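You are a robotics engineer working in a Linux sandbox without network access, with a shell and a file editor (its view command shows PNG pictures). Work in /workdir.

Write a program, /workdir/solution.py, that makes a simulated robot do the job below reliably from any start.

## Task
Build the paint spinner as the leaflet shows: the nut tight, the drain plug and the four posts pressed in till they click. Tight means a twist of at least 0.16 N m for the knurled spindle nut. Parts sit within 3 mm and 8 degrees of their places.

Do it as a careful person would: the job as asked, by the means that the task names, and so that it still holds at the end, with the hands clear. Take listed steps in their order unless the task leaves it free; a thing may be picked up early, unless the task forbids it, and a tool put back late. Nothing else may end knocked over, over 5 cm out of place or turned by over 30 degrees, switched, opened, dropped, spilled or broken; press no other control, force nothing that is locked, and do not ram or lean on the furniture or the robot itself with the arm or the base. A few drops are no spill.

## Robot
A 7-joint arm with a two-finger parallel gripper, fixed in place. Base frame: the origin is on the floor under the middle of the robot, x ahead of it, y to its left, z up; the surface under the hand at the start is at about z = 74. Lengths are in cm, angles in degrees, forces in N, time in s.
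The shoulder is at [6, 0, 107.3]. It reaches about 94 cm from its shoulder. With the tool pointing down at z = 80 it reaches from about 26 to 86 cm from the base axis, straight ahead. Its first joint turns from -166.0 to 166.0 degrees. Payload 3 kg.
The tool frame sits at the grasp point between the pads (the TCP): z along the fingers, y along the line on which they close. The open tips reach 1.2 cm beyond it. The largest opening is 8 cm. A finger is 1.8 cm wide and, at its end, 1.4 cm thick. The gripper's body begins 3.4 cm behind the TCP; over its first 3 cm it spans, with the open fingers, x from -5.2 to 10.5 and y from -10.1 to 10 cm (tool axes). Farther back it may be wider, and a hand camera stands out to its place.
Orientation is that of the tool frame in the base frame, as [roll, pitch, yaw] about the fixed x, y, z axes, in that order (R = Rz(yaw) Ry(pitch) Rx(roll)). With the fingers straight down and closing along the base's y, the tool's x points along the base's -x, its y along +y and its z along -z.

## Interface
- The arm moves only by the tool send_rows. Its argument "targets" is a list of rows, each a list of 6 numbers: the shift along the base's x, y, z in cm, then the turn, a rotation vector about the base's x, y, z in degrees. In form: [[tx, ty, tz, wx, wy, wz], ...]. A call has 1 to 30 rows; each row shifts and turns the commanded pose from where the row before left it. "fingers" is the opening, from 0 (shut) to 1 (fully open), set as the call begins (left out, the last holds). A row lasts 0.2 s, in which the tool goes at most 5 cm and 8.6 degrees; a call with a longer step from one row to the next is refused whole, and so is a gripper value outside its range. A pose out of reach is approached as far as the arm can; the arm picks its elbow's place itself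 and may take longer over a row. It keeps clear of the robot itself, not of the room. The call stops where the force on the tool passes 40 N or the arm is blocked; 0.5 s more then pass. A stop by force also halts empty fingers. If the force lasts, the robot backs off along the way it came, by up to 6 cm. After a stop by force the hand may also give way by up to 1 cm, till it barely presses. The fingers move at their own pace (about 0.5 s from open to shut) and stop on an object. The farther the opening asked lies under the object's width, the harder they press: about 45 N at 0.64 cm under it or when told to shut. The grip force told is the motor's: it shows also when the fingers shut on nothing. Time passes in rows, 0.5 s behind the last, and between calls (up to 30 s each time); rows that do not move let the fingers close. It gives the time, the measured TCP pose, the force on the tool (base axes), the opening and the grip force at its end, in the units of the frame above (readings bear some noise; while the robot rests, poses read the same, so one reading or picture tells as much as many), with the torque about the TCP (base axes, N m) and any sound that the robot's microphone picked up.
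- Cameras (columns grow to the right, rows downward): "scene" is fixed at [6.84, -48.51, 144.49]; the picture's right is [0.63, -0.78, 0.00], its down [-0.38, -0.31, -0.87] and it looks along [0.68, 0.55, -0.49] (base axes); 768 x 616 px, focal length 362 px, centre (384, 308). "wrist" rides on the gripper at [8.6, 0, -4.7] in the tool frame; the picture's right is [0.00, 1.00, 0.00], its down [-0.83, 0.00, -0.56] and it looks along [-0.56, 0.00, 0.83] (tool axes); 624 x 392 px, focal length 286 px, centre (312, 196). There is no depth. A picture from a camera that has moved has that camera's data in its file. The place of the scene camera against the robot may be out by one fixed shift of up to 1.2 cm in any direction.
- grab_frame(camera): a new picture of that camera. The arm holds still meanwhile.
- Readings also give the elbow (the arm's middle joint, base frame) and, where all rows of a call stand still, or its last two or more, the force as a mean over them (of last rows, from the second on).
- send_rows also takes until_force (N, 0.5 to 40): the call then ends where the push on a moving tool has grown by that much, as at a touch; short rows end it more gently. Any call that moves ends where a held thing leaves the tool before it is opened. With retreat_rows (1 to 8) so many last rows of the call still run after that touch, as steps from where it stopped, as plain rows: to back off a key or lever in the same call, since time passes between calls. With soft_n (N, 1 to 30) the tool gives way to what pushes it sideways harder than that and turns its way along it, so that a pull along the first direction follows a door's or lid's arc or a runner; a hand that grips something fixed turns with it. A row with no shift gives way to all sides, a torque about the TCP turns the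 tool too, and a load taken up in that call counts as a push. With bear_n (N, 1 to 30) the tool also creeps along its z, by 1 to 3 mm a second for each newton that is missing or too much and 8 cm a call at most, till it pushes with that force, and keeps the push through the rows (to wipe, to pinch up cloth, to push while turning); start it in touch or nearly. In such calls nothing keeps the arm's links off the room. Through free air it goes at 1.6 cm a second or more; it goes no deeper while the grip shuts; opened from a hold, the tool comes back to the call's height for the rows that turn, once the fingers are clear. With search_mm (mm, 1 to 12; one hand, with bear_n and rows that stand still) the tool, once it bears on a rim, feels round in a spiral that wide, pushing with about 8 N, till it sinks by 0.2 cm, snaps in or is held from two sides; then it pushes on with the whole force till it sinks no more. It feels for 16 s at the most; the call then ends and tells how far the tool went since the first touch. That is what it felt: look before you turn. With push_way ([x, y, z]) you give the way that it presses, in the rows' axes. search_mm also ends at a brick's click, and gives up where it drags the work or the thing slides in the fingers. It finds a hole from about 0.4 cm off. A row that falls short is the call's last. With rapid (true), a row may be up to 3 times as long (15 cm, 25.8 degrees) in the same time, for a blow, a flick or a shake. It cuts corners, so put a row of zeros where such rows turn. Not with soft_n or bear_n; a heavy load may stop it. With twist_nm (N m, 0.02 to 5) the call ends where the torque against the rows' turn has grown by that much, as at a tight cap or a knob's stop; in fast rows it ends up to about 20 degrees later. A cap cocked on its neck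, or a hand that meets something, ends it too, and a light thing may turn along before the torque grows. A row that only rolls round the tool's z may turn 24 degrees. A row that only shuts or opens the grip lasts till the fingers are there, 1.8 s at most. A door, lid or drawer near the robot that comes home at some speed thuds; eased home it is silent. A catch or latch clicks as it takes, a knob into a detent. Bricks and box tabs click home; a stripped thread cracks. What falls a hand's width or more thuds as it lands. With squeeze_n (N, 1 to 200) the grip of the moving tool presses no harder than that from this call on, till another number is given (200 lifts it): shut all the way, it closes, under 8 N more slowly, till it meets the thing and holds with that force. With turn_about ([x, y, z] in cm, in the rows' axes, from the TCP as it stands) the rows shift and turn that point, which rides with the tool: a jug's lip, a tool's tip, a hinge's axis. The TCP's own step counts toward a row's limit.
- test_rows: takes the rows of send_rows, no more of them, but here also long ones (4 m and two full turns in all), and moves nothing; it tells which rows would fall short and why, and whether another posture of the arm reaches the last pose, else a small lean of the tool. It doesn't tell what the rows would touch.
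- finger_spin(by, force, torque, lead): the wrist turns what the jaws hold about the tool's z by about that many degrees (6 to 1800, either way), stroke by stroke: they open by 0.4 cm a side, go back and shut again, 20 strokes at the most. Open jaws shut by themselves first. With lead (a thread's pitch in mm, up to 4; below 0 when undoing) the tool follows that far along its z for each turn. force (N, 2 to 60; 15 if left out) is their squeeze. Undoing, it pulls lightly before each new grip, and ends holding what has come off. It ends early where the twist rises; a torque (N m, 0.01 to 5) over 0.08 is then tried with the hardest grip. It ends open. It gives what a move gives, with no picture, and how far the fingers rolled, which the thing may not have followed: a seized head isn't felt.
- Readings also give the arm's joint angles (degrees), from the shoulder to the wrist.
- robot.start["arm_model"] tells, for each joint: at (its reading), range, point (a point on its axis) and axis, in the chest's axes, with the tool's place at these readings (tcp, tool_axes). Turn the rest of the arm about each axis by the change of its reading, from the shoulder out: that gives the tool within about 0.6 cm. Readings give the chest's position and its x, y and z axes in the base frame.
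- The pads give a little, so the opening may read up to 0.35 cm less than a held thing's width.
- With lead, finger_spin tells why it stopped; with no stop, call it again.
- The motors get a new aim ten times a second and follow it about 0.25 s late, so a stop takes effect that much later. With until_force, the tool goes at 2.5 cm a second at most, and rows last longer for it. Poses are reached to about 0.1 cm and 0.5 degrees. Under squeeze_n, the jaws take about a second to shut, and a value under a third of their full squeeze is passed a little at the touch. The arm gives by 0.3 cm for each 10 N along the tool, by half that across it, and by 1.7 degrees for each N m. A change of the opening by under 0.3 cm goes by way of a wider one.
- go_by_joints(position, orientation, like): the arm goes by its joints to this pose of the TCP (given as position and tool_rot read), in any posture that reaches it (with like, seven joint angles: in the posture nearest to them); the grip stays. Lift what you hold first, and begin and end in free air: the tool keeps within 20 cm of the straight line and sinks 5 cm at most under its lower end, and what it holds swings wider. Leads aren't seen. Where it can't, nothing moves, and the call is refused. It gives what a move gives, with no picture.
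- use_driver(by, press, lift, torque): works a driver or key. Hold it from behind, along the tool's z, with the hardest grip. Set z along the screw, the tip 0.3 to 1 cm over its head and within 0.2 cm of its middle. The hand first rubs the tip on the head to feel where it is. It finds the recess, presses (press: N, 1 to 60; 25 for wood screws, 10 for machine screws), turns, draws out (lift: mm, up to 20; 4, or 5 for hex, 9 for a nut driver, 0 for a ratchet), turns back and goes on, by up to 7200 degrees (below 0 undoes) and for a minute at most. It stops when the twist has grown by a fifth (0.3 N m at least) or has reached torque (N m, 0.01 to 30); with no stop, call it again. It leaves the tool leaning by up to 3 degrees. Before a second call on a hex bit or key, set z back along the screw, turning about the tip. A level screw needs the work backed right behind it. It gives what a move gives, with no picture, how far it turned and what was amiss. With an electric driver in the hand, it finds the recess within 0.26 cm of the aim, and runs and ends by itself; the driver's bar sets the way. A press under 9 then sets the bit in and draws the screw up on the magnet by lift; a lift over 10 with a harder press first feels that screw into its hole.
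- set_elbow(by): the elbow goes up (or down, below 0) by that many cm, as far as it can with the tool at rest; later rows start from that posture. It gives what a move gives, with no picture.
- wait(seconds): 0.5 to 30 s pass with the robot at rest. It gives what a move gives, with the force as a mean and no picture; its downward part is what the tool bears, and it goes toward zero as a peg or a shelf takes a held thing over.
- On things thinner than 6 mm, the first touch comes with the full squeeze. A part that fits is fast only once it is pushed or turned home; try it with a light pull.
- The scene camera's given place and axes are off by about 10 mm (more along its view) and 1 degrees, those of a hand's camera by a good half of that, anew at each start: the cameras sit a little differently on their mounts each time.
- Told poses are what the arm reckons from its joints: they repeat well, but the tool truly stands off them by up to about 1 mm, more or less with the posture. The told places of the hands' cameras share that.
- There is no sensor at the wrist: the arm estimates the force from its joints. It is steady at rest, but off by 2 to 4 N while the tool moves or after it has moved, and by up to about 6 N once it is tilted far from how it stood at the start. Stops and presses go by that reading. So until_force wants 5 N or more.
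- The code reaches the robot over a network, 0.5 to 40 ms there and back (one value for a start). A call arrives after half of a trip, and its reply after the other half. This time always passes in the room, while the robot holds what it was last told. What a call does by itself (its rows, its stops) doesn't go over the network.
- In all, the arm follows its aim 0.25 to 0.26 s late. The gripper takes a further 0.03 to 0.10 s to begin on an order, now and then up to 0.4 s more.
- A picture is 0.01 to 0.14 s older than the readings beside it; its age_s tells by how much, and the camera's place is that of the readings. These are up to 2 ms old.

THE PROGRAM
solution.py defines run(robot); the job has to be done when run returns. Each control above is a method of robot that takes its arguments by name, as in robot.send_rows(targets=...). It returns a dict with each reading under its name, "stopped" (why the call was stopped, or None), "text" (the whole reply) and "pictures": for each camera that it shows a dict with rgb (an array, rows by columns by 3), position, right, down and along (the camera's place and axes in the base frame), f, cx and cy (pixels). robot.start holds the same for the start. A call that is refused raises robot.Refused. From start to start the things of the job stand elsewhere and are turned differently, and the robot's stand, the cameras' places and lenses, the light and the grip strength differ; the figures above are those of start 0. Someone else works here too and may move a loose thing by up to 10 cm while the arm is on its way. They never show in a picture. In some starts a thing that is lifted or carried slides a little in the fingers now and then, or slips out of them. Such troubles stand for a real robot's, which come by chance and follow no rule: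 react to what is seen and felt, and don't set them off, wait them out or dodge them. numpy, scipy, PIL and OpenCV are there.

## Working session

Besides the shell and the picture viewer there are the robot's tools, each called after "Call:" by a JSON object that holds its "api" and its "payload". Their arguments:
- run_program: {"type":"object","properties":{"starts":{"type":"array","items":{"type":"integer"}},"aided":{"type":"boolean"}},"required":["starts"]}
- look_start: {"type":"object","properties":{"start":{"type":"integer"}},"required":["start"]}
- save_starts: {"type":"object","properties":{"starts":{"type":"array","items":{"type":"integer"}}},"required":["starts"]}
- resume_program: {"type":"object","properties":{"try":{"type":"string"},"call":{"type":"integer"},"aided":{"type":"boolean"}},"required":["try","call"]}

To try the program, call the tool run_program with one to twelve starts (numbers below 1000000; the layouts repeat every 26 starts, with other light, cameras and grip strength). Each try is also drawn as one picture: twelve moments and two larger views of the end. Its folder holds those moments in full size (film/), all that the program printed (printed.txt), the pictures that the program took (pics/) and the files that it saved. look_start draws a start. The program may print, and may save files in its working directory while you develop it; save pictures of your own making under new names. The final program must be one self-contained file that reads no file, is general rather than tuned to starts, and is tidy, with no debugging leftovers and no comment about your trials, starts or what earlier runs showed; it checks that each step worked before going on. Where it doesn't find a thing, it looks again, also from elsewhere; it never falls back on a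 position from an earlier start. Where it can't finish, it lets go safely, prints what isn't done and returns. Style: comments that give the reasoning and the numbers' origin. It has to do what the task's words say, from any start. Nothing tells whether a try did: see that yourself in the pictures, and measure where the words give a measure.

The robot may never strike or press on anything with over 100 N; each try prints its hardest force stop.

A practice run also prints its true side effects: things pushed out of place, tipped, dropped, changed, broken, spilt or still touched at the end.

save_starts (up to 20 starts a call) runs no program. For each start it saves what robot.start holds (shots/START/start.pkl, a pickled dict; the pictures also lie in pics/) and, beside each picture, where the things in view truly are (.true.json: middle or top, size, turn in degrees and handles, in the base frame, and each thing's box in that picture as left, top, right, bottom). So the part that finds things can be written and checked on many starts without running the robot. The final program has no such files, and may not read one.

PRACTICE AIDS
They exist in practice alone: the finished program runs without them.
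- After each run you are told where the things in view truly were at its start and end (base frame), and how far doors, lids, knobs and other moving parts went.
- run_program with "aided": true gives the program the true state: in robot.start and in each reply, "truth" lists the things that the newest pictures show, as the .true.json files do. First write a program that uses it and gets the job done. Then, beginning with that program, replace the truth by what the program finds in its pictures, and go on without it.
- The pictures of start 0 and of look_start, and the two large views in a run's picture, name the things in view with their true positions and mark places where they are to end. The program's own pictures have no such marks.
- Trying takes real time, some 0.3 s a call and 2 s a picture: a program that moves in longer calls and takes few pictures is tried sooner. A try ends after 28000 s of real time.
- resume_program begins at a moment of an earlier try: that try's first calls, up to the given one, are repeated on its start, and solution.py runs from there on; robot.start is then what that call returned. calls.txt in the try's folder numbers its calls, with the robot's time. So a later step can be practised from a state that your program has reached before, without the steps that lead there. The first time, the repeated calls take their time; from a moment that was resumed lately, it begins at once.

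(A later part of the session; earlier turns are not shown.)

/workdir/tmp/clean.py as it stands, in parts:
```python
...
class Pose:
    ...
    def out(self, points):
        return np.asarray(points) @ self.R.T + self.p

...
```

Call:
{"api": "run_program", "payload": {"starts": [106,107,108,110,111,112,113,114,115,116,117,120], "aided": true}}

```text
start 106: the program ran to its end; ended at 1103 s after 604 calls; force stops 0; side effects: none; picture: runs/044_start106/film.png
truly, at the start (base frame, cm): splash bowl middle [70.5, 52.8, 76.5], turned 58.0 degrees; spacer sleeve middle [39.2, -5.5, 74.7], turned 20.0 degrees; ball bearing middle [52.1, -28.8, 74.5], turned 89.0 degrees; paint shield middle [85.4, -20.0, 74.6], turned 43.0 degrees; spinner hub middle [70.4, -38.8, 75.6], turned -89.0 degrees; wide washer middle [76.4, -22.3, 74.1], turned -98.0 degrees; red spinner arm middle [71.3, -6.0, 75.8], turned -3.0 degrees; yellow spinner arm middle [68.6, -13.4, 75.5], turned 6.0 degrees; drain plug middle [59.7, -1.0, 75.3], turned -29.0 degrees; red canvas post middle [54.9, 15.0, 76.0], turned 138.0 degrees; red canvas post middle [43.0, 0.1, 76.0], turned 61.0 degrees; yellow canvas post middle [41.5, 9.0, 75.6], turned -77.0 degrees; yellow canvas post middle [54.8, 1.6, 74.7], turned -86.0 degrees; knurled spindle nut middle [62.4, -22.5, 74.7], turned -84.0 degrees; cast spinner foot middle [69.0, 18.0, 81.4], turned -90.0 degrees
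truly, at the end (base frame, cm): splash bowl middle [68.9, 17.9, 78.5], turned -91.0 degrees; spacer sleeve middle [69.0, 17.9, 80.9], turned -70.0 degrees; paint shield middle [69.0, 18.0, 83.3], turned -76.0 degrees; spinner hub middle [69.0, 18.0, 85.6], turned -87.0 degrees; wide washer middle [69.0, 18.0, 87.3], turned -86.0 degrees; red spinner arm middle [68.9, 18.0, 86.0], turned 93.0 degrees; yellow spinner arm middle [69.0, 18.0, 86.8], turned 3.0 degrees; drain plug middle [59.5, 18.1, 77.3], turned 62.0 degrees; red canvas post middle [68.5, 26.0, 87.7], turned 149.0 degrees; red canvas post middle [69.3, 10.0, 87.7], turned -70.0 degrees; yellow canvas post middle [61.0, 17.6, 88.1], turned -107.0 degrees; yellow canvas post middle [77.0, 18.4, 88.1], turned -128.0 degrees; knurled spindle nut middle [69.0, 18.0, 88.2], turned -64.0 degrees; cast spinner foot middle [69.0, 18.0, 81.4], turned -90.0 degrees

start 107: the program ran to its end; ended at 967 s after 515 calls; force stops 0; side effects: none; picture: runs/044_start107/film.png
truly, at the start (base frame, cm): splash bowl middle [61.9, 51.6, 76.5], turned -82.0 degrees; spacer sleeve middle [39.0, -4.5, 74.7], turned 175.0 degrees; ball bearing middle [44.3, -20.6, 74.5], turned -81.0 degrees; paint shield middle [76.9, -31.5, 74.6], turned 166.0 degrees; spinner hub middle [44.8, -1.8, 75.6], turned 96.0 degrees; wide washer middle [79.3, -23.3, 74.1], turned -107.0 degrees; red spinner arm middle [71.2, -4.5, 75.8], turned 9.0 degrees; yellow spinner arm middle [74.1, -11.7, 75.8], turned 5.0 degrees; drain plug middle [85.8, -0.7, 75.3], turned -111.0 degrees; red canvas post middle [73.4, -22.2, 76.0], turned 102.0 degrees; red canvas post middle [82.3, 9.4, 76.0], turned 6.0 degrees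; yellow canvas post middle [53.3, 30.1, 75.6], turned -81.0 degrees; yellow canvas post middle [93.3, -15.0, 75.6], turned -96.0 degrees; knurled spindle nut middle [63.4, -17.7, 74.7], turned -9.0 degrees; cast spinner foot middle [69.0, 18.0, 81.4], turned -90.0 degrees
truly, at the end (base frame, cm): splash bowl middle [69.1, 18.0, 78.5], turned -93.0 degrees; spacer sleeve middle [69.0, 18.0, 80.9], turned -46.0 degrees; paint shield middle [69.0, 18.0, 83.3], turned -175.0 degrees; spinner hub middle [69.0, 18.0, 85.6], turned -89.0 degrees; wide washer middle [69.1, 18.0, 87.3], turned -88.0 degrees; red spinner arm middle [69.0, 18.0, 86.0], turned 91.0 degrees; yellow spinner arm middle [69.0, 18.0, 86.8], turned 0.0 degrees; drain plug middle [59.7, 18.5, 77.3], turned 109.0 degrees; red canvas post middle [69.2, 10.0, 87.7], turned 112.0 degrees; red canvas post middle [68.8, 26.0, 87.7], turned -113.0 degrees; yellow canvas post middle [77.0, 18.0, 88.1], turned -72.0 degrees; yellow canvas post middle [61.0, 18.0, 88.1], turned 104.0 degrees; knurled spindle nut middle [69.0, 18.0, 88.2], turned 10.0 degrees; cast spinner foot middle [69.0, 18.0, 81.4], turned -90.0 degrees

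start 108: the program ran to its end; ended at 1110 s after 607 calls; force stops 0; side effects: none; picture: runs/044_start108/film.png
truly, at the start (base frame, cm): splash bowl middle [69.3, 46.0, 76.5], turned -10.0 degrees; spacer sleeve middle [49.0, 13.2, 74.7], turned -162.0 degrees; ball bearing middle [78.2, -25.7, 74.5], turned -106.0 degrees; paint shield middle [91.7, -12.5, 74.6], turned -85.0 degrees; spinner hub middle [52.4, -6.5, 75.6], turned 40.0 degrees; wide washer middle [60.7, -28.4, 74.1], turned -119.0 degrees; red spinner arm middle [70.5, -4.5, 75.8], turned 6.0 degrees; yellow spinner arm middle [71.0, -13.8, 75.2], turned 0.0 degrees; drain plug middle [80.1, -20.9, 75.3], turned -67.0 degrees; red canvas post middle [42.3, -12.2, 76.0], turned 173.0 degrees; red canvas post middle [82.5, 20.2, 76.0], turned -73.0 degrees; yellow canvas post middle [65.7, 5.0, 75.6], turned -6.0 degrees; yellow canvas post middle [85.4, 7.7, 75.6], turned -177.0 degrees; knurled spindle nut middle [60.4, 4.3, 74.7], turned -99.0 degrees
truly, at the end (base frame, cm): splash bowl middle [69.1, 18.0, 78.5], turned -90.0 degrees; spacer sleeve middle [69.0, 18.0, 80.9], turned -150.0 degrees; paint shield middle [69.0, 18.0, 83.3], turned 125.0 degrees; spinner hub middle [69.0, 18.0, 85.6], turned 1.0 degrees; wide washer middle [69.0, 18.0, 87.3], turned -95.0 degrees; red spinner arm middle [69.0, 18.0, 86.0], turned 91.0 degrees; yellow spinner arm middle [69.0, 18.0, 86.8], turned 1.0 degrees; drain plug middle [59.7, 18.0, 77.3], turned -67.0 degrees; red canvas post middle [69.2, 10.0, 87.7], turned -157.0 degrees; red canvas post middle [68.8, 26.0, 87.7], turned -13.0 degrees; yellow canvas post middle [77.0, 18.2, 88.1], turned -95.0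 degrees; yellow canvas post middle [61.0, 17.8, 88.1], turned 23.0 degrees; knurled spindle nut middle [69.0, 18.0, 88.2], turned 11.0 degrees; cast spinner foot middle [69.0, 18.0, 81.4], turned -90.0 degrees

start 110: the program ran to its end; ended at 1018 s after 549 calls; force stops 0; side effects: none; picture: runs/044_start110/film.png
truly, at the start (base frame, cm): splash bowl middle [67.7, 61.6, 76.5], turned 49.0 degrees; spacer sleeve middle [56.6, -4.2, 74.7], turned -163.0 degrees; ball bearing middle [53.6, 9.3, 74.5], turned 26.0 degrees; paint shield middle [87.9, -18.3, 74.6], turned -91.0 degrees; spinner hub middle [64.4, -31.1, 75.6], turned 82.0 degrees; wide washer middle [58.0, -18.9, 74.1], turned -79.0 degrees; red spinner arm middle [69.3, -0.4, 75.8], turned -3.0 degrees; yellow spinner arm middle [70.4, -10.6, 74.4], turned 10.0 degrees; drain plug middle [83.8, 1.5, 75.3], turned -5.0 degrees; red canvas post middle [85.9, 5.3, 76.0], turned 25.0 degrees; red canvas post middle [82.8, 9.5, 76.0], turned 171.0 degrees; yellow canvas post middle [49.1, -4.0, 75.6], turned -56.0 degrees; yellow canvas post middle [80.7, 24.1, 75.6], turned -130.0 degrees; knurled spindle nut middle [44.3, -12.6, 74.7], turned 45.0 degrees; cast spinner foot middle [69.0, 23.0, 81.4], turned -90.0 degrees
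truly, at the end (base frame, cm): splash bowl middle [68.9, 22.9, 78.5], turned -91.0 degrees; spacer sleeve middle [69.0, 23.0, 80.9], turned -137.0 degrees; paint shield middle [69.0, 22.9, 83.3], turned -60.0 degrees; spinner hub middle [69.0, 23.0, 85.6], turned 2.0 degrees; wide washer middle [69.0, 22.9, 87.3], turned -53.0 degrees; red spinner arm middle [69.0, 23.0, 86.0], turned -88.0 degrees; yellow spinner arm middle [69.0, 23.0, 86.8], turned 3.0 degrees; drain plug middle [59.5, 23.0, 77.3], turned -115.0 degrees; red canvas post middle [69.4, 15.0, 87.7], turned 35.0 degrees; red canvas post middle [68.7, 31.0, 87.7], turned 102.0 degrees; yellow canvas post middle [61.1, 22.6, 88.1], turned -36.0 degrees; yellow canvas post middle [77.0, 23.4, 88.1], turned -100.0 degrees; knurled spindle nut middle [69.0, 23.0, 88.2], turned 85.0 degrees; cast spinner foot middle [69.0, 23.0, 81.4], turned -90.0 degrees

start 111: the program ran to its end; ended at 1186 s after 634 calls; force stops 0; side effects: none; picture: runs/044_start111/film.png
truly, at the start (base frame, cm): splash bowl middle [62.0, 58.0, 76.5], turned 50.0 degrees; spacer sleeve middle [48.9, -5.6, 74.7], turned -33.0 degrees; ball bearing middle [50.3, 7.4, 74.5], turned 142.0 degrees; paint shield middle [57.1, -25.2, 74.6], turned 161.0 degrees; spinner hub middle [61.6, 15.9, 75.6], turned 113.0 degrees; wide washer middle [69.6, -13.7, 75.0], turned -69.0 degrees; red spinner arm middle [70.1, 5.3, 75.8], turned 1.0 degrees; yellow spinner arm middle [69.5, -0.8, 75.8], turned 0.0 degrees; drain plug middle [52.0, 21.8, 75.3], turned -11.0 degrees; red canvas post middle [76.9, -12.5, 76.0], turned 14.0 degrees; red canvas post middle [91.4, -6.2, 76.0], turned 150.0 degrees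; yellow canvas post middle [47.2, 27.2, 75.6], turned -52.0 degrees; yellow canvas post middle [82.0, 15.9, 75.6], turned -122.0 degrees; knurled spindle nut middle [68.2, -7.7, 74.7], turned 151.0 degrees
truly, at the end (base frame, cm): splash bowl middle [68.9, 27.6, 78.5], turned -94.0 degrees; spacer sleeve middle [69.0, 27.6, 80.9], turned 7.0 degrees; paint shield middle [69.0, 27.6, 83.3], turned -177.0 degrees; spinner hub middle [69.0, 27.7, 85.6], turned -88.0 degrees; wide washer middle [69.0, 27.7, 87.3], turned 176.0 degrees; red spinner arm middle [69.0, 27.7, 86.0], turned 92.0 degrees; yellow spinner arm middle [69.1, 27.7, 86.8], turned 2.0 degrees; drain plug middle [59.5, 28.2, 77.3], turned 156.0 degrees; red canvas post middle [69.4, 19.7, 87.7], turned 33.0 degrees; red canvas post middle [68.7, 35.7, 87.7], turned 160.0 degrees; yellow canvas post middle [61.1, 27.5, 88.1], turned -21.0 degrees; yellow canvas post middle [77.1, 27.9, 88.1], turned 127.0 degrees; knurled spindle nut middle [69.0, 27.7, 88.2], turned 171.0 degrees; cast spinner foot middle [69.0, 27.7, 81.4], turned -81.0 degrees

start 112: the program ran to its end; ended at 1077 s after 592 calls; force stops 0; side effects: none; picture: runs/044_start112/film.png
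truly, at the start (base frame, cm): splash bowl middle [60.5, 63.2, 76.5], turned -93.0 degrees; spacer sleeve middle [44.2, 7.4, 74.7], turned -144.0 degrees; ball bearing middle [59.8, 1.0, 74.5], turned 40.0 degrees; paint shield middle [92.4, 12.7, 74.6], turned 164.0 degrees; spinner hub middle [58.4, -15.9, 75.6], turned -22.0 degrees; wide washer middle [78.8, -0.3, 74.1], turned -75.0 degrees; red spinner arm middle [68.0, 14.6, 75.8], turned 5.0 degrees; yellow spinner arm middle [67.2, 9.0, 75.8], turned 1.0 degrees; drain plug middle [80.4, 14.9, 75.3], turned 94.0 degrees; red canvas post middle [58.3, 33.1, 76.0], turned -59.0 degrees; red canvas post middle [52.1, 39.5, 76.0], turned -168.0 degrees; yellow canvas post middle [45.3, 14.3, 75.6], turned -155.0 degrees; yellow canvas post middle [46.8, 38.5, 75.6], turned 150.0 degrees; knurled spindle nut middle [71.6, 1.9, 74.7], turned 37.0 degrees; cast spinner foot middle [69.0, 38.0, 81.4], turned -90.0 degrees
truly, at the end (base frame, cm): splash bowl middle [69.1, 38.0, 78.5], turned -90.0 degrees; spacer sleeve middle [69.0, 38.0, 80.9], turned 7.0 degrees; paint shield middle [69.0, 38.0, 83.3], turned -66.0 degrees; spinner hub middle [69.0, 38.0, 85.6], turned -91.0 degrees; wide washer middle [69.0, 38.0, 87.3], turned -44.0 degrees; red spinner arm middle [69.0, 38.0, 86.0], turned 89.0 degrees; yellow spinner arm middle [69.0, 38.0, 86.8], turned -1.0 degrees; drain plug middle [59.7, 38.0, 77.3], turned 95.0 degrees; red canvas post middle [68.9, 30.0, 87.7], turned 32.0 degrees; red canvas post middle [69.2, 46.0, 87.7], turned -127.0 degrees; yellow canvas post middle [61.0, 38.1, 88.1], turned -145.0 degrees; yellow canvas post middle [77.0, 37.9, 88.1], turned -180.0 degrees; knurled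 spindle nut middle [69.0, 38.0, 88.2], turned 68.0 degrees; cast spinner foot middle [69.0, 38.0, 81.4], turned -90.0 degrees

start 113: the program ran to its end; ended at 1513 s after 914 calls; force stops 0; side effects: none; picture: runs/044_start113/film.png
truly, at the start (base frame, cm): splash bowl middle [20.4, 76.8, 76.5], turned -111.0 degrees; spacer sleeve middle [80.9, 26.3, 74.7], turned 83.0 degrees; ball bearing middle [67.5, 24.0, 74.5], turned -5.0 degrees; paint shield middle [51.5, 24.9, 74.6], turned 84.0 degrees; spinner hub middle [31.1, 35.2, 75.6], turned -59.0 degrees; wide washer middle [63.2, 27.7, 74.1], turned -45.0 degrees; red spinner arm middle [60.0, 46.1, 75.8], turned 52.0 degrees; yellow spinner arm middle [63.8, 41.5, 75.8], turned 45.0 degrees; drain plug middle [27.3, 51.4, 75.3], turned -12.0 degrees; red canvas post middle [41.0, 29.7, 76.0], turned 10.0 degrees; red canvas post middle [32.1, 54.1, 76.0], turned 92.0 degrees; yellow canvas post middle [78.7, 48.1, 75.6], turned 72.0 degrees; yellow canvas post middle [67.8, 61.8, 75.6], turned 175.0 degrees; knurled spindle nut middle [72.2, 37.4, 74.7], turned -14.0 degrees; cast spinner foot middle [43.1, 61.5, 81.4], turned -45.0 degrees
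truly, at the end (base frame, cm): splash bowl middle [43.0, 61.8, 78.5], turned -45.0 degrees; spacer sleeve middle [43.0, 61.9, 80.9], turned -28.0 degrees; paint shield middle [43.0, 61.9, 83.3], turned 140.0 degrees; spinner hub middle [43.1, 61.9, 85.6], turned -45.0 degrees; wide washer middle [63.2, 27.7, 74.1], turned -45.0 degrees; red spinner arm middle [43.1, 61.9, 86.0], turned 136.0 degrees; yellow spinner arm middle [58.0, 49.1, 74.9], turned 45.0 degrees; drain plug middle [36.4, 55.1, 77.3], turned -142.0 degrees; red canvas post middle [41.0, 29.7, 76.0], turned 10.0 degrees; red canvas post middle [32.1, 54.1, 76.0], turned 92.0 degrees; yellow canvas post middle [78.7, 48.1, 75.6], turned 72.0 degrees; yellow canvas post middle [52.2, 33.0, 75.6], turned -135.0 degrees; knurled spindle nut middle [72.2, 37.4, 74.7], turned -14.0 degrees; cast spinner foot middle [43.0, 61.8, 81.4], turned -45.0 degrees

start 114: the program ran to its end; ended at 1141 s after 624 calls; force stops 0; side effects: none; picture: runs/044_start114/film.png
truly, at the start (base frame, cm): splash bowl middle [56.9, 62.6, 76.5], turned -5.0 degrees; spacer sleeve middle [92.4, 1.2, 74.7], turned -152.0 degrees; ball bearing middle [60.2, -19.8, 74.5], turned 89.0 degrees; paint shield middle [84.8, -7.3, 74.6], turned -36.0 degrees; spinner hub middle [71.4, -2.2, 75.6], turned 57.0 degrees; wide washer middle [77.2, -4.5, 74.1], turned -96.0 degrees; red spinner arm middle [79.4, 10.3, 75.4], turned -3.0 degrees; yellow spinner arm middle [70.3, 4.3, 75.8], turned 5.0 degrees; drain plug middle [56.6, -14.2, 75.3], turned 52.0 degrees; red canvas post middle [80.8, 19.0, 76.0], turned 113.0 degrees; red canvas post middle [72.4, 45.7, 76.0], turned 142.0 degrees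; yellow canvas post middle [58.0, 44.2, 75.6], turned -8.0 degrees; yellow canvas post middle [49.0, 0.9, 75.6], turned 18.0 degrees; knurled spindle nut middle [75.6, -9.6, 74.7], turned 25.0 degrees
truly, at the end (base frame, cm): splash bowl middle [68.9, 32.9, 78.5], turned -92.0 degrees; spacer sleeve middle [69.0, 33.0, 80.9], turned 108.0 degrees; paint shield middle [69.0, 33.0, 83.3], turned -146.0 degrees; spinner hub middle [69.0, 33.0, 85.6], turned -1.0 degrees; wide washer middle [69.0, 33.0, 87.3], turned -76.0 degrees; red spinner arm middle [69.0, 33.0, 86.0], turned 89.0 degrees; yellow spinner arm middle [69.0, 33.0, 86.8], turned -1.0 degrees; drain plug middle [59.5, 33.3, 77.3], turned 52.0 degrees; red canvas post middle [69.2, 41.0, 87.7], turned 4.0 degrees; red canvas post middle [68.9, 25.0, 87.7], turned 170.0 degrees; yellow canvas post middle [77.0, 32.9, 88.1], turned 61.0 degrees; yellow canvas post middle [61.0, 33.2, 88.1], turned 47.0 degrees; knurled spindle nut middle [69.0, 33.0, 88.2], turned 54.0 degrees; cast spinner foot middle [69.0, 33.0, 81.4], turned -90.0 degrees

start 115: the program ran to its end; ended at 970 s after 529 calls; force stops 0; side effects: none; picture: runs/044_start115/film.png
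truly, at the start (base frame, cm): splash bowl middle [69.3, 51.8, 76.5], turned -99.0 degrees; spacer sleeve middle [47.8, -16.7, 74.7], turned 145.0 degrees; ball bearing middle [89.5, -14.1, 74.5], turned 124.0 degrees; paint shield middle [81.7, -11.7, 74.6], turned -156.0 degrees; spinner hub middle [75.0, -26.0, 75.6], turned -87.0 degrees; wide washer middle [73.9, -8.2, 74.1], turned -83.0 degrees; red spinner arm middle [76.2, 5.1, 75.8], turned 4.0 degrees; yellow spinner arm middle [74.5, -0.1, 75.8], turned -1.0 degrees; drain plug middle [50.7, 26.3, 75.3], turned 147.0 degrees; red canvas post middle [62.8, 35.6, 76.0], turned 0.0 degrees; red canvas post middle [61.2, 16.7, 76.0], turned -169.0 degrees; yellow canvas post middle [64.2, 8.4, 74.7], turned 0.0 degrees; yellow canvas post middle [62.2, -13.4, 75.6], turned 151.0 degrees; knurled spindle nut middle [55.2, -3.6, 74.7], turned 80.0 degrees
truly, at the end (base frame, cm): splash bowl middle [74.1, 28.0, 78.5], turned -92.0 degrees; spacer sleeve middle [74.0, 28.0, 80.9], turned 165.0 degrees; paint shield middle [74.0, 28.0, 83.3], turned -139.0 degrees; spinner hub middle [74.0, 28.0, 85.6], turned -90.0 degrees; wide washer middle [74.0, 28.0, 87.3], turned -51.0 degrees; red spinner arm middle [73.9, 28.0, 86.0], turned 90.0 degrees; yellow spinner arm middle [74.0, 28.0, 86.8], turned 1.0 degrees; drain plug middle [64.7, 28.2, 77.3], turned 147.0 degrees; red canvas post middle [73.9, 36.0, 87.7], turned 60.0 degrees; red canvas post middle [74.0, 20.0, 87.7], turned -169.0 degrees; yellow canvas post middle [82.0, 28.1, 88.1], turned 151.0 degrees; yellow canvas post middle [66.0, 27.9, 88.1], turned 171.0 degrees; knurled spindle nut middle [74.0, 28.0, 88.2], turned 99.0 degrees;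 cast spinner foot middle [74.0, 28.0, 81.4], turned -90.0 degrees

start 116: the program ran to its end; ended at 1187 s after 645 calls; force stops 0; side effects: none; picture: runs/044_start116/film.png
truly, at the start (base frame, cm): splash bowl middle [60.7, 43.4, 76.5], turned 85.0 degrees; spacer sleeve middle [76.8, 1.6, 74.7], turned -22.0 degrees; ball bearing middle [50.0, -29.4, 74.5], turned -4.0 degrees; paint shield middle [75.3, -38.0, 74.6], turned -64.0 degrees; spinner hub middle [60.1, -25.2, 75.6], turned -117.0 degrees; wide washer middle [83.6, -30.9, 74.1], turned -54.0 degrees; red spinner arm middle [73.7, -9.9, 75.8], turned 7.0 degrees; yellow spinner arm middle [75.2, -17.2, 75.8], turned 5.0 degrees; drain plug middle [68.9, 1.7, 75.3], turned -145.0 degrees; red canvas post middle [81.7, -23.1, 76.0], turned 60.0 degrees; red canvas post middle [63.4, 21.0, 76.0], turned -61.0 degrees; yellow canvas post middle [88.4, -18.6, 75.6], turned -6.0 degrees; yellow canvas post middle [52.2, -19.3, 75.6], turned 87.0 degrees; knurled spindle nut middle [92.0, -12.4, 74.7], turned -84.0 degrees; cast spinner foot middle [74.0, 13.0, 81.4], turned -90.0 degrees
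truly, at the end (base frame, cm): splash bowl middle [74.1, 12.9, 78.5], turned -90.0 degrees; paint shield middle [74.0, 13.0, 83.3], turned -163.0 degrees; spinner hub middle [74.1, 13.0, 85.6], turned -178.0 degrees; wide washer middle [74.0, 13.0, 87.3], turned -64.0 degrees; red spinner arm middle [74.1, 13.0, 86.0], turned 92.0 degrees; yellow spinner arm middle [74.1, 13.0, 86.8], turned 2.0 degrees; drain plug middle [64.7, 12.9, 77.3], turned -165.0 degrees; red canvas post middle [74.4, 5.0, 87.7], turned -100.0 degrees; red canvas post middle [73.8, 21.0, 87.7], turned 0.0 degrees; yellow canvas post middle [82.1, 13.3, 88.1], turned -14.0 degrees; yellow canvas post middle [66.1, 12.7, 88.1], turned 97.0 degrees; knurled spindle nut middle [74.0, 13.0, 88.2], turned 156.0 degrees; cast spinner foot middle [74.0, 13.0, 81.4], turned -90.0 degrees

start 117: the program ran to its end; ended at 1236 s after 707 calls; force stops 0; side effects: none; picture: runs/044_start117/film.png
truly, at the start (base frame, cm): splash bowl middle [17.6, 77.4, 76.5], turned 109.0 degrees; spacer sleeve middle [67.5, 48.0, 74.7], turned 57.0 degrees; ball bearing middle [60.9, 20.9, 74.5], turned -22.0 degrees; paint shield middle [78.6, 18.1, 74.6], turned 167.0 degrees; spinner hub middle [31.5, 38.5, 75.6], turned -92.0 degrees; wide washer middle [78.0, 32.6, 74.1], turned -63.0 degrees; red spinner arm middle [60.9, 48.3, 75.8], turned 49.0 degrees; yellow spinner arm middle [72.2, 44.3, 74.4], turned 38.0 degrees; drain plug middle [71.0, 51.8, 75.3], turned 44.0 degrees; red canvas post middle [64.9, 26.5, 76.0], turned 162.0 degrees; red canvas post middle [52.5, 53.4, 76.0], turned 55.0 degrees; yellow canvas post middle [55.5, 27.1, 75.6], turned 38.0 degrees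; yellow canvas post middle [72.1, 36.0, 75.6], turned -177.0 degrees; knurled spindle nut middle [54.1, 32.5, 74.7], turned -79.0 degrees
truly, at the end (base frame, cm): splash bowl middle [43.1, 61.4, 78.5], turned -45.0 degrees; spacer sleeve middle [43.1, 61.5, 80.9], turned 68.0 degrees; paint shield middle [43.1, 61.5, 83.3], turned -133.0 degrees; spinner hub middle [43.1, 61.5, 85.6], turned -44.0 degrees; wide washer middle [43.1, 61.5, 87.3], turned 167.0 degrees; red spinner arm middle [43.1, 61.5, 86.0], turned 137.0 degrees; yellow spinner arm middle [43.1, 61.5, 86.8], turned 47.0 degrees; drain plug middle [36.5, 54.7, 77.3], turned -106.0 degrees; red canvas post middle [48.9, 56.0, 87.7], turned -147.0 degrees; red canvas post middle [37.3, 67.0, 87.7], turned 32.0 degrees; yellow canvas post middle [48.6, 67.4, 88.1], turned 99.0 degrees; yellow canvas post middle [37.7, 55.6, 88.1], turned -116.0 degrees; knurled spindle nut middle [43.1, 61.5, 88.2], turned -70.0 degrees; cast spinner foot middle [43.1, 61.5, 81.4], turned -45.0 degrees

start 120: the program ran to its end; ended at 925 s after 608 calls; force stops 0; side effects: none; picture: runs/044_start120/film.png
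truly, at the start (base frame, cm): splash bowl middle [79.0, -12.0, 76.5], turned -56.0 degrees; spacer sleeve middle [48.4, -27.6, 74.7], turned 65.0 degrees; ball bearing middle [42.2, -67.3, 74.5], turned 171.0 degrees; paint shield middle [31.3, -42.2, 74.6], turned -35.0 degrees; spinner hub middle [67.7, -49.0, 75.6], turned -171.0 degrees; wide washer middle [26.3, -56.2, 74.1], turned -144.0 degrees; red spinner arm middle [44.3, -52.0, 75.8], turned -42.0 degrees; yellow spinner arm middle [41.5, -56.8, 75.8], turned -45.0 degrees; drain plug middle [22.9, -61.3, 75.3], turned 134.0 degrees; red canvas post middle [49.0, -51.6, 75.3], turned -27.0 degrees; red canvas post middle [45.6, -23.2, 76.0], turned -77.0 degrees; yellow canvas post middle [49.6, -32.4, 75.6], turned -171.0 degrees; yellow canvas post middle [55.9, -61.1, 75.6], turned -61.0 degrees; knurled spindle nut middle [36.6, -71.5, 74.7], turned 95.0 degrees
truly, at the end (base frame, cm): splash bowl middle [61.6, -36.1, 78.5], turned -134.0 degrees; spacer sleeve middle [61.5, -36.1, 80.9], turned -104.0 degrees; ball bearing middle [63.0, -35.6, 81.5], turned -67.0 degrees; paint shield middle [31.3, -42.2, 74.6], turned -35.0 degrees; spinner hub middle [67.7, -49.0, 75.6], turned -171.0 degrees; wide washer middle [26.3, -56.2, 74.1], turned -144.0 degrees; red spinner arm middle [12.6, -54.7, 74.4], turned -80.0 degrees; yellow spinner arm middle [72.6, -4.2, 74.4], turned 0.0 degrees; drain plug middle [54.8, -29.6, 77.3], turned 83.0 degrees; red canvas post middle [49.1, -51.9, 74.8], turned -50.0 degrees; red canvas post middle [45.6, -23.2, 76.0], turned -77.0 degrees; yellow canvas post middle [57.1, -10.3, 75.6], turned 159.0 degrees; yellow canvas post middle [21.0, -48.6, 75.6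], turned 119.0 degrees; knurled spindle nut middle [36.6, -71.5, 74.7], turned 95.0 degrees; cast spinner foot middle [61.5, -36.1, 81.4], turned -135.0 degrees
```

```bash
cd /workdir; cat > tmp/sb.sh <<'E'
cd /workdir; for d in runs/$1*; do echo "== ${d#runs/} $(tail -1 $d/out.txt)"; grep -E '!!!|passed its limit|REFUSED|Traceback' $d/out.txt | grep -v 'is built' | sed 's/ \+/ /g' | cut -c1-110 | head -${2:-8}; done
E
sh tmp/sb.sh 044
```

```text
== 044_start106  602 END clock 1102.7 cpu 57 pictures 104
 558 REFUSED go_by_joints it found no way there; nothing moved
 559 REFUSED go_by_joints it found no way there; nothing moved
== 044_start107  515 END clock 967.4 cpu 46 pictures 90
== 044_start108  607 END clock 1109.8 cpu 73 pictures 101
== 044_start110  549 END clock 1017.9 cpu 36 pictures 92
== 044_start111  634 END clock 1186.4 cpu 57 pictures 112
== 044_start112  592 END clock 1076.6 cpu 47 pictures 105
 105 !!! Setback: the fingers missed the bowl.
== 044_start113  914 END clock 1512.6 cpu 129 pictures 191
 302 !!! Setback: the yellow arm slipped out of the fingers.
 390 !!! Setback: the foot has not come along.
 508 !!! Setback: no grip brings the yellow arm to its place.
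 611 !!! Setback: the yellow post slipped out of the fingers.
 687 !!! Setback: the yellow post slipped out of the fingers.
 702 !!! Setback: the fingers can't get at the yellow arm.
 716 !!! Setback: the fingers can't get at the yellow arm.
 730 !!! Setback: the fingers can't get at the yellow arm.
== 044_start114  624 END clock 1140.8 cpu 58 pictures 108
 103 !!! Setback: the bowl has moved.
== 044_start115  529 END clock 970.4 cpu 38 pictures 91
== 044_start116  645 END clock 1187.0 cpu 54 pictures 108
 405 !!! Setback: the washer slipped out of the fingers.
== 044_start117  707 END clock 1236.0 cpu 78 pictures 130
 100 !!! Setback: the fingers can't get at the sleeve.
 114 !!! Setback: the fingers can't get at the sleeve.
 127 !!! Setback: the fingers can't get at the sleeve.
 140 !!! Setback: the fingers can't get at the sleeve.
 153 !!! Setback: the sleeve is no longer where it was.
== 044_start120  608 END clock 925.2 cpu 95 pictures 139
 230 !!! Setback: the bearing slipped out of the fingers.
 252 !!! Setback: the bearing is no longer where it was.
 310 !!! Setback: the bearing has moved.
 397 !!! Setback: the red post has moved.
 510 !!! SITS NOT bearing true [63.0, -35.6, 81.5] err [-1.53 -0.4 0.72] tilt 0/73 | foot [ 61.49 -36.04]
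 510 !!! Setback: the bearing does not sit at its place.
 524 !!! SITS NOT bearing true [63.0, -35.6, 81.5] err [-1.55 -0.45 0.38] tilt 0/73 | foot [ 61.49 -36.04]
 542 !!! Setback: the fingers can't get at the bearing.
```

```bash
cd /workdir && awk '$1>=285 && $1<=720' runs/044_start113/out.txt | grep -vE 'confirm support|set_down' | sed 's/ \+/ /g' | cut -c1-135
```

```text
 290 sits support 0.84 red arm true [43.2, 61.5, 86.0] err [ 0.01 0.09 -0.06] tilt 0/0 yaw 0
 290 sits red arm true [43.2, 61.5, 86.0] err [-0. 0.07 0. ] tilt 0/0 yaw 0 | foot [43.11 61.59]
 290 mount yellow arm 0
 290 pick yellow arm cost 0.2 lean 0/0 play 1.8 at [63.85 41.59 76.75]
 302 ~ send_rows [54.34, 52.79, 89.65] F [-1.7, 1.1, 1.2] w 0.0 stopped in row 12: the held thing left the tool; the commanded pose is 
 302 LOSE check_hold yellow arm true [63.8, 41.5, 75.8] err [-9.46 11.29 12.89] tilt 0/0 yaw 0
 302 !!! Setback: the yellow arm slipped out of the fingers.
 310 mount yellow arm 1
 310 seek yellow arm
 324 inspected yellow arm true [57.5, 49.1, 75.4] err [0.02 0.03 0.04] tilt 90/90 yaw -0
 324 bring_out yellow arm
 390 !!! Setback: the foot has not come along.
 396 mount yellow arm 2
 403 inspected yellow arm true [57.5, 49.1, 75.4] err [0.02 0.04 0.06] tilt 90/90 yaw -0
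 403 shift yellow arm
 403 nudge yellow arm
 411 LOSE find_again yellow arm true [57.5, 49.1, 75.4] err [0.02 0.04 0.06] tilt 90/90 yaw -0
 411 seek yellow arm
 425 inspected yellow arm true [58.1, 49.0, 75.1] err [-0.01 0.07 0.03] tilt 31/30 yaw 0
 425 shift yellow arm
 425 shift yellow post
 425 pick yellow post cost 5.2 lean 45/45 play 1.8 at [67.83 61.86 76.6 ]
 458 inspected yellow post true [52.3, 33.0, 75.6] err [-0.01 0.02 0.05] tilt 0/0
 458 shift yellow arm
 458 shift yellow post
 458 pick yellow post cost 0.0 lean 0/0 play 1.8 at [52.29 33.02 76.6 ]
 483 inspected yellow post true [52.2, 33.0, 75.6] err [0.01 0.05 0.05] tilt 0/0
 483 shift yellow arm
 483 shift yellow post
 483 pick yellow post cost 0.0 lean 0/0 play 1.8 at [52.21 33.05 76.6 ]
 508 inspected yellow post true [52.2, 33.0, 75.6] err [-0.01 0.08 0.05] tilt 0/0
 508 !!! Setback: no grip brings the yellow arm to its place.
 517 mount yellow arm 3
 525 inspected yellow arm true [58.1, 49.0, 75.1] err [-0.05 0.09 0.01] tilt 31/30 yaw 0
 525 shift yellow arm
 525 shift yellow post
 525 pick yellow post cost 0.0 lean 0/0 play 1.8 at [52.19 33.08 76.6 ]
 549 inspected yellow post true [52.2, 33.0, 75.6] err [0.04 0.07 0.05] tilt 0/0
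 549 shift yellow arm
 549 shift yellow post
 549 pick yellow post cost 0.0 lean 0/0 play 1.8 at [52.24 33.07 76.6 ]
 573 inspected yellow post true [52.1, 33.1, 75.6] err [0.05 0.01 0.05] tilt 0/0
 573 shift yellow arm
 573 shift yellow post
 573 pick yellow post cost 0.0 lean 0/0 play 1.8 at [52.15 33.11 76.6 ]
 598 inspected yellow post true [52.2, 33.0, 75.6] err [0.02 0.03 0.05] tilt 0/0
 598 shift yellow arm
 598 shift yellow post
 598 pick yellow post cost 0.0 lean 0/0 play 1.8 at [52.22 33.03 76.6 ]
 611 ~ send_rows [52.22, 33.0, 82.53] F [-1.0, -0.8, 0.3] w 0.0 stopped in row 6: the held thing left the tool; the commanded pose is n
 611 LOSE check_hold yellow post true [52.2, 33.0, 75.6] err [ 0.02 -0. 5.98] tilt 0/0
 611 !!! Setback: the yellow post slipped out of the fingers.
 620 mount yellow arm 4
 629 inspected yellow arm true [58.1, 49.0, 75.1] err [-0.05 0.08 -0.03] tilt 32/30 yaw 0
 629 shift yellow arm
 629 nudge yellow arm
 635 LOSE find_again yellow arm true [58.1, 49.0, 75.1] err [-0.05 0.08 -0.03] tilt 32/30 yaw 0
 635 seek yellow arm
 649 inspected yellow arm true [58.0, 49.1, 74.9] err [ 0.06 0.03 -0.06] tilt 20/20 yaw 0
 649 shift yellow arm
 649 shift yellow post
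 649 pick yellow post cost 0.0 lean 0/0 play 1.8 at [52.16 33.12 76.6 ]
 676 inspected yellow post true [52.3, 33.0, 75.6] err [-0.05 0.06 0.05] tilt 0/0
 676 shift yellow arm
 676 shift yellow post
 676 pick yellow post cost 0.0 lean 0/0 play 1.8 at [52.25 33.06 76.6 ]
 687 ~ send_rows [52.29, 33.06, 78.61] F [-0.8, 0.8, 2.0] w 0.0 stopped in row 7: the held thing left the tool; the commanded pose is n
 687 LOSE check_hold yellow post true [52.3, 33.0, 75.6] err [-0.01 0.06 2.06] tilt 0/0
 687 !!! Setback: the yellow post slipped out of the fingers.
 695 mount yellow arm 5
 702 inspected yellow arm true [58.0, 49.1, 74.9] err [0.05 0.03 0.02] tilt 19/20 yaw 0
 702 shift yellow arm
 702 nudge yellow arm
 702 !!! Setback: the fingers can't get at the yellow arm.
 709 mount yellow arm 6
 716 inspected yellow arm true [58.0, 49.1, 74.9] err [0.03 0.03 0.01] tilt 21/20 yaw 0
 716 shift yellow arm
 716 nudge yellow arm
 716 !!! Setback: the fingers can't get at the yellow arm.
```

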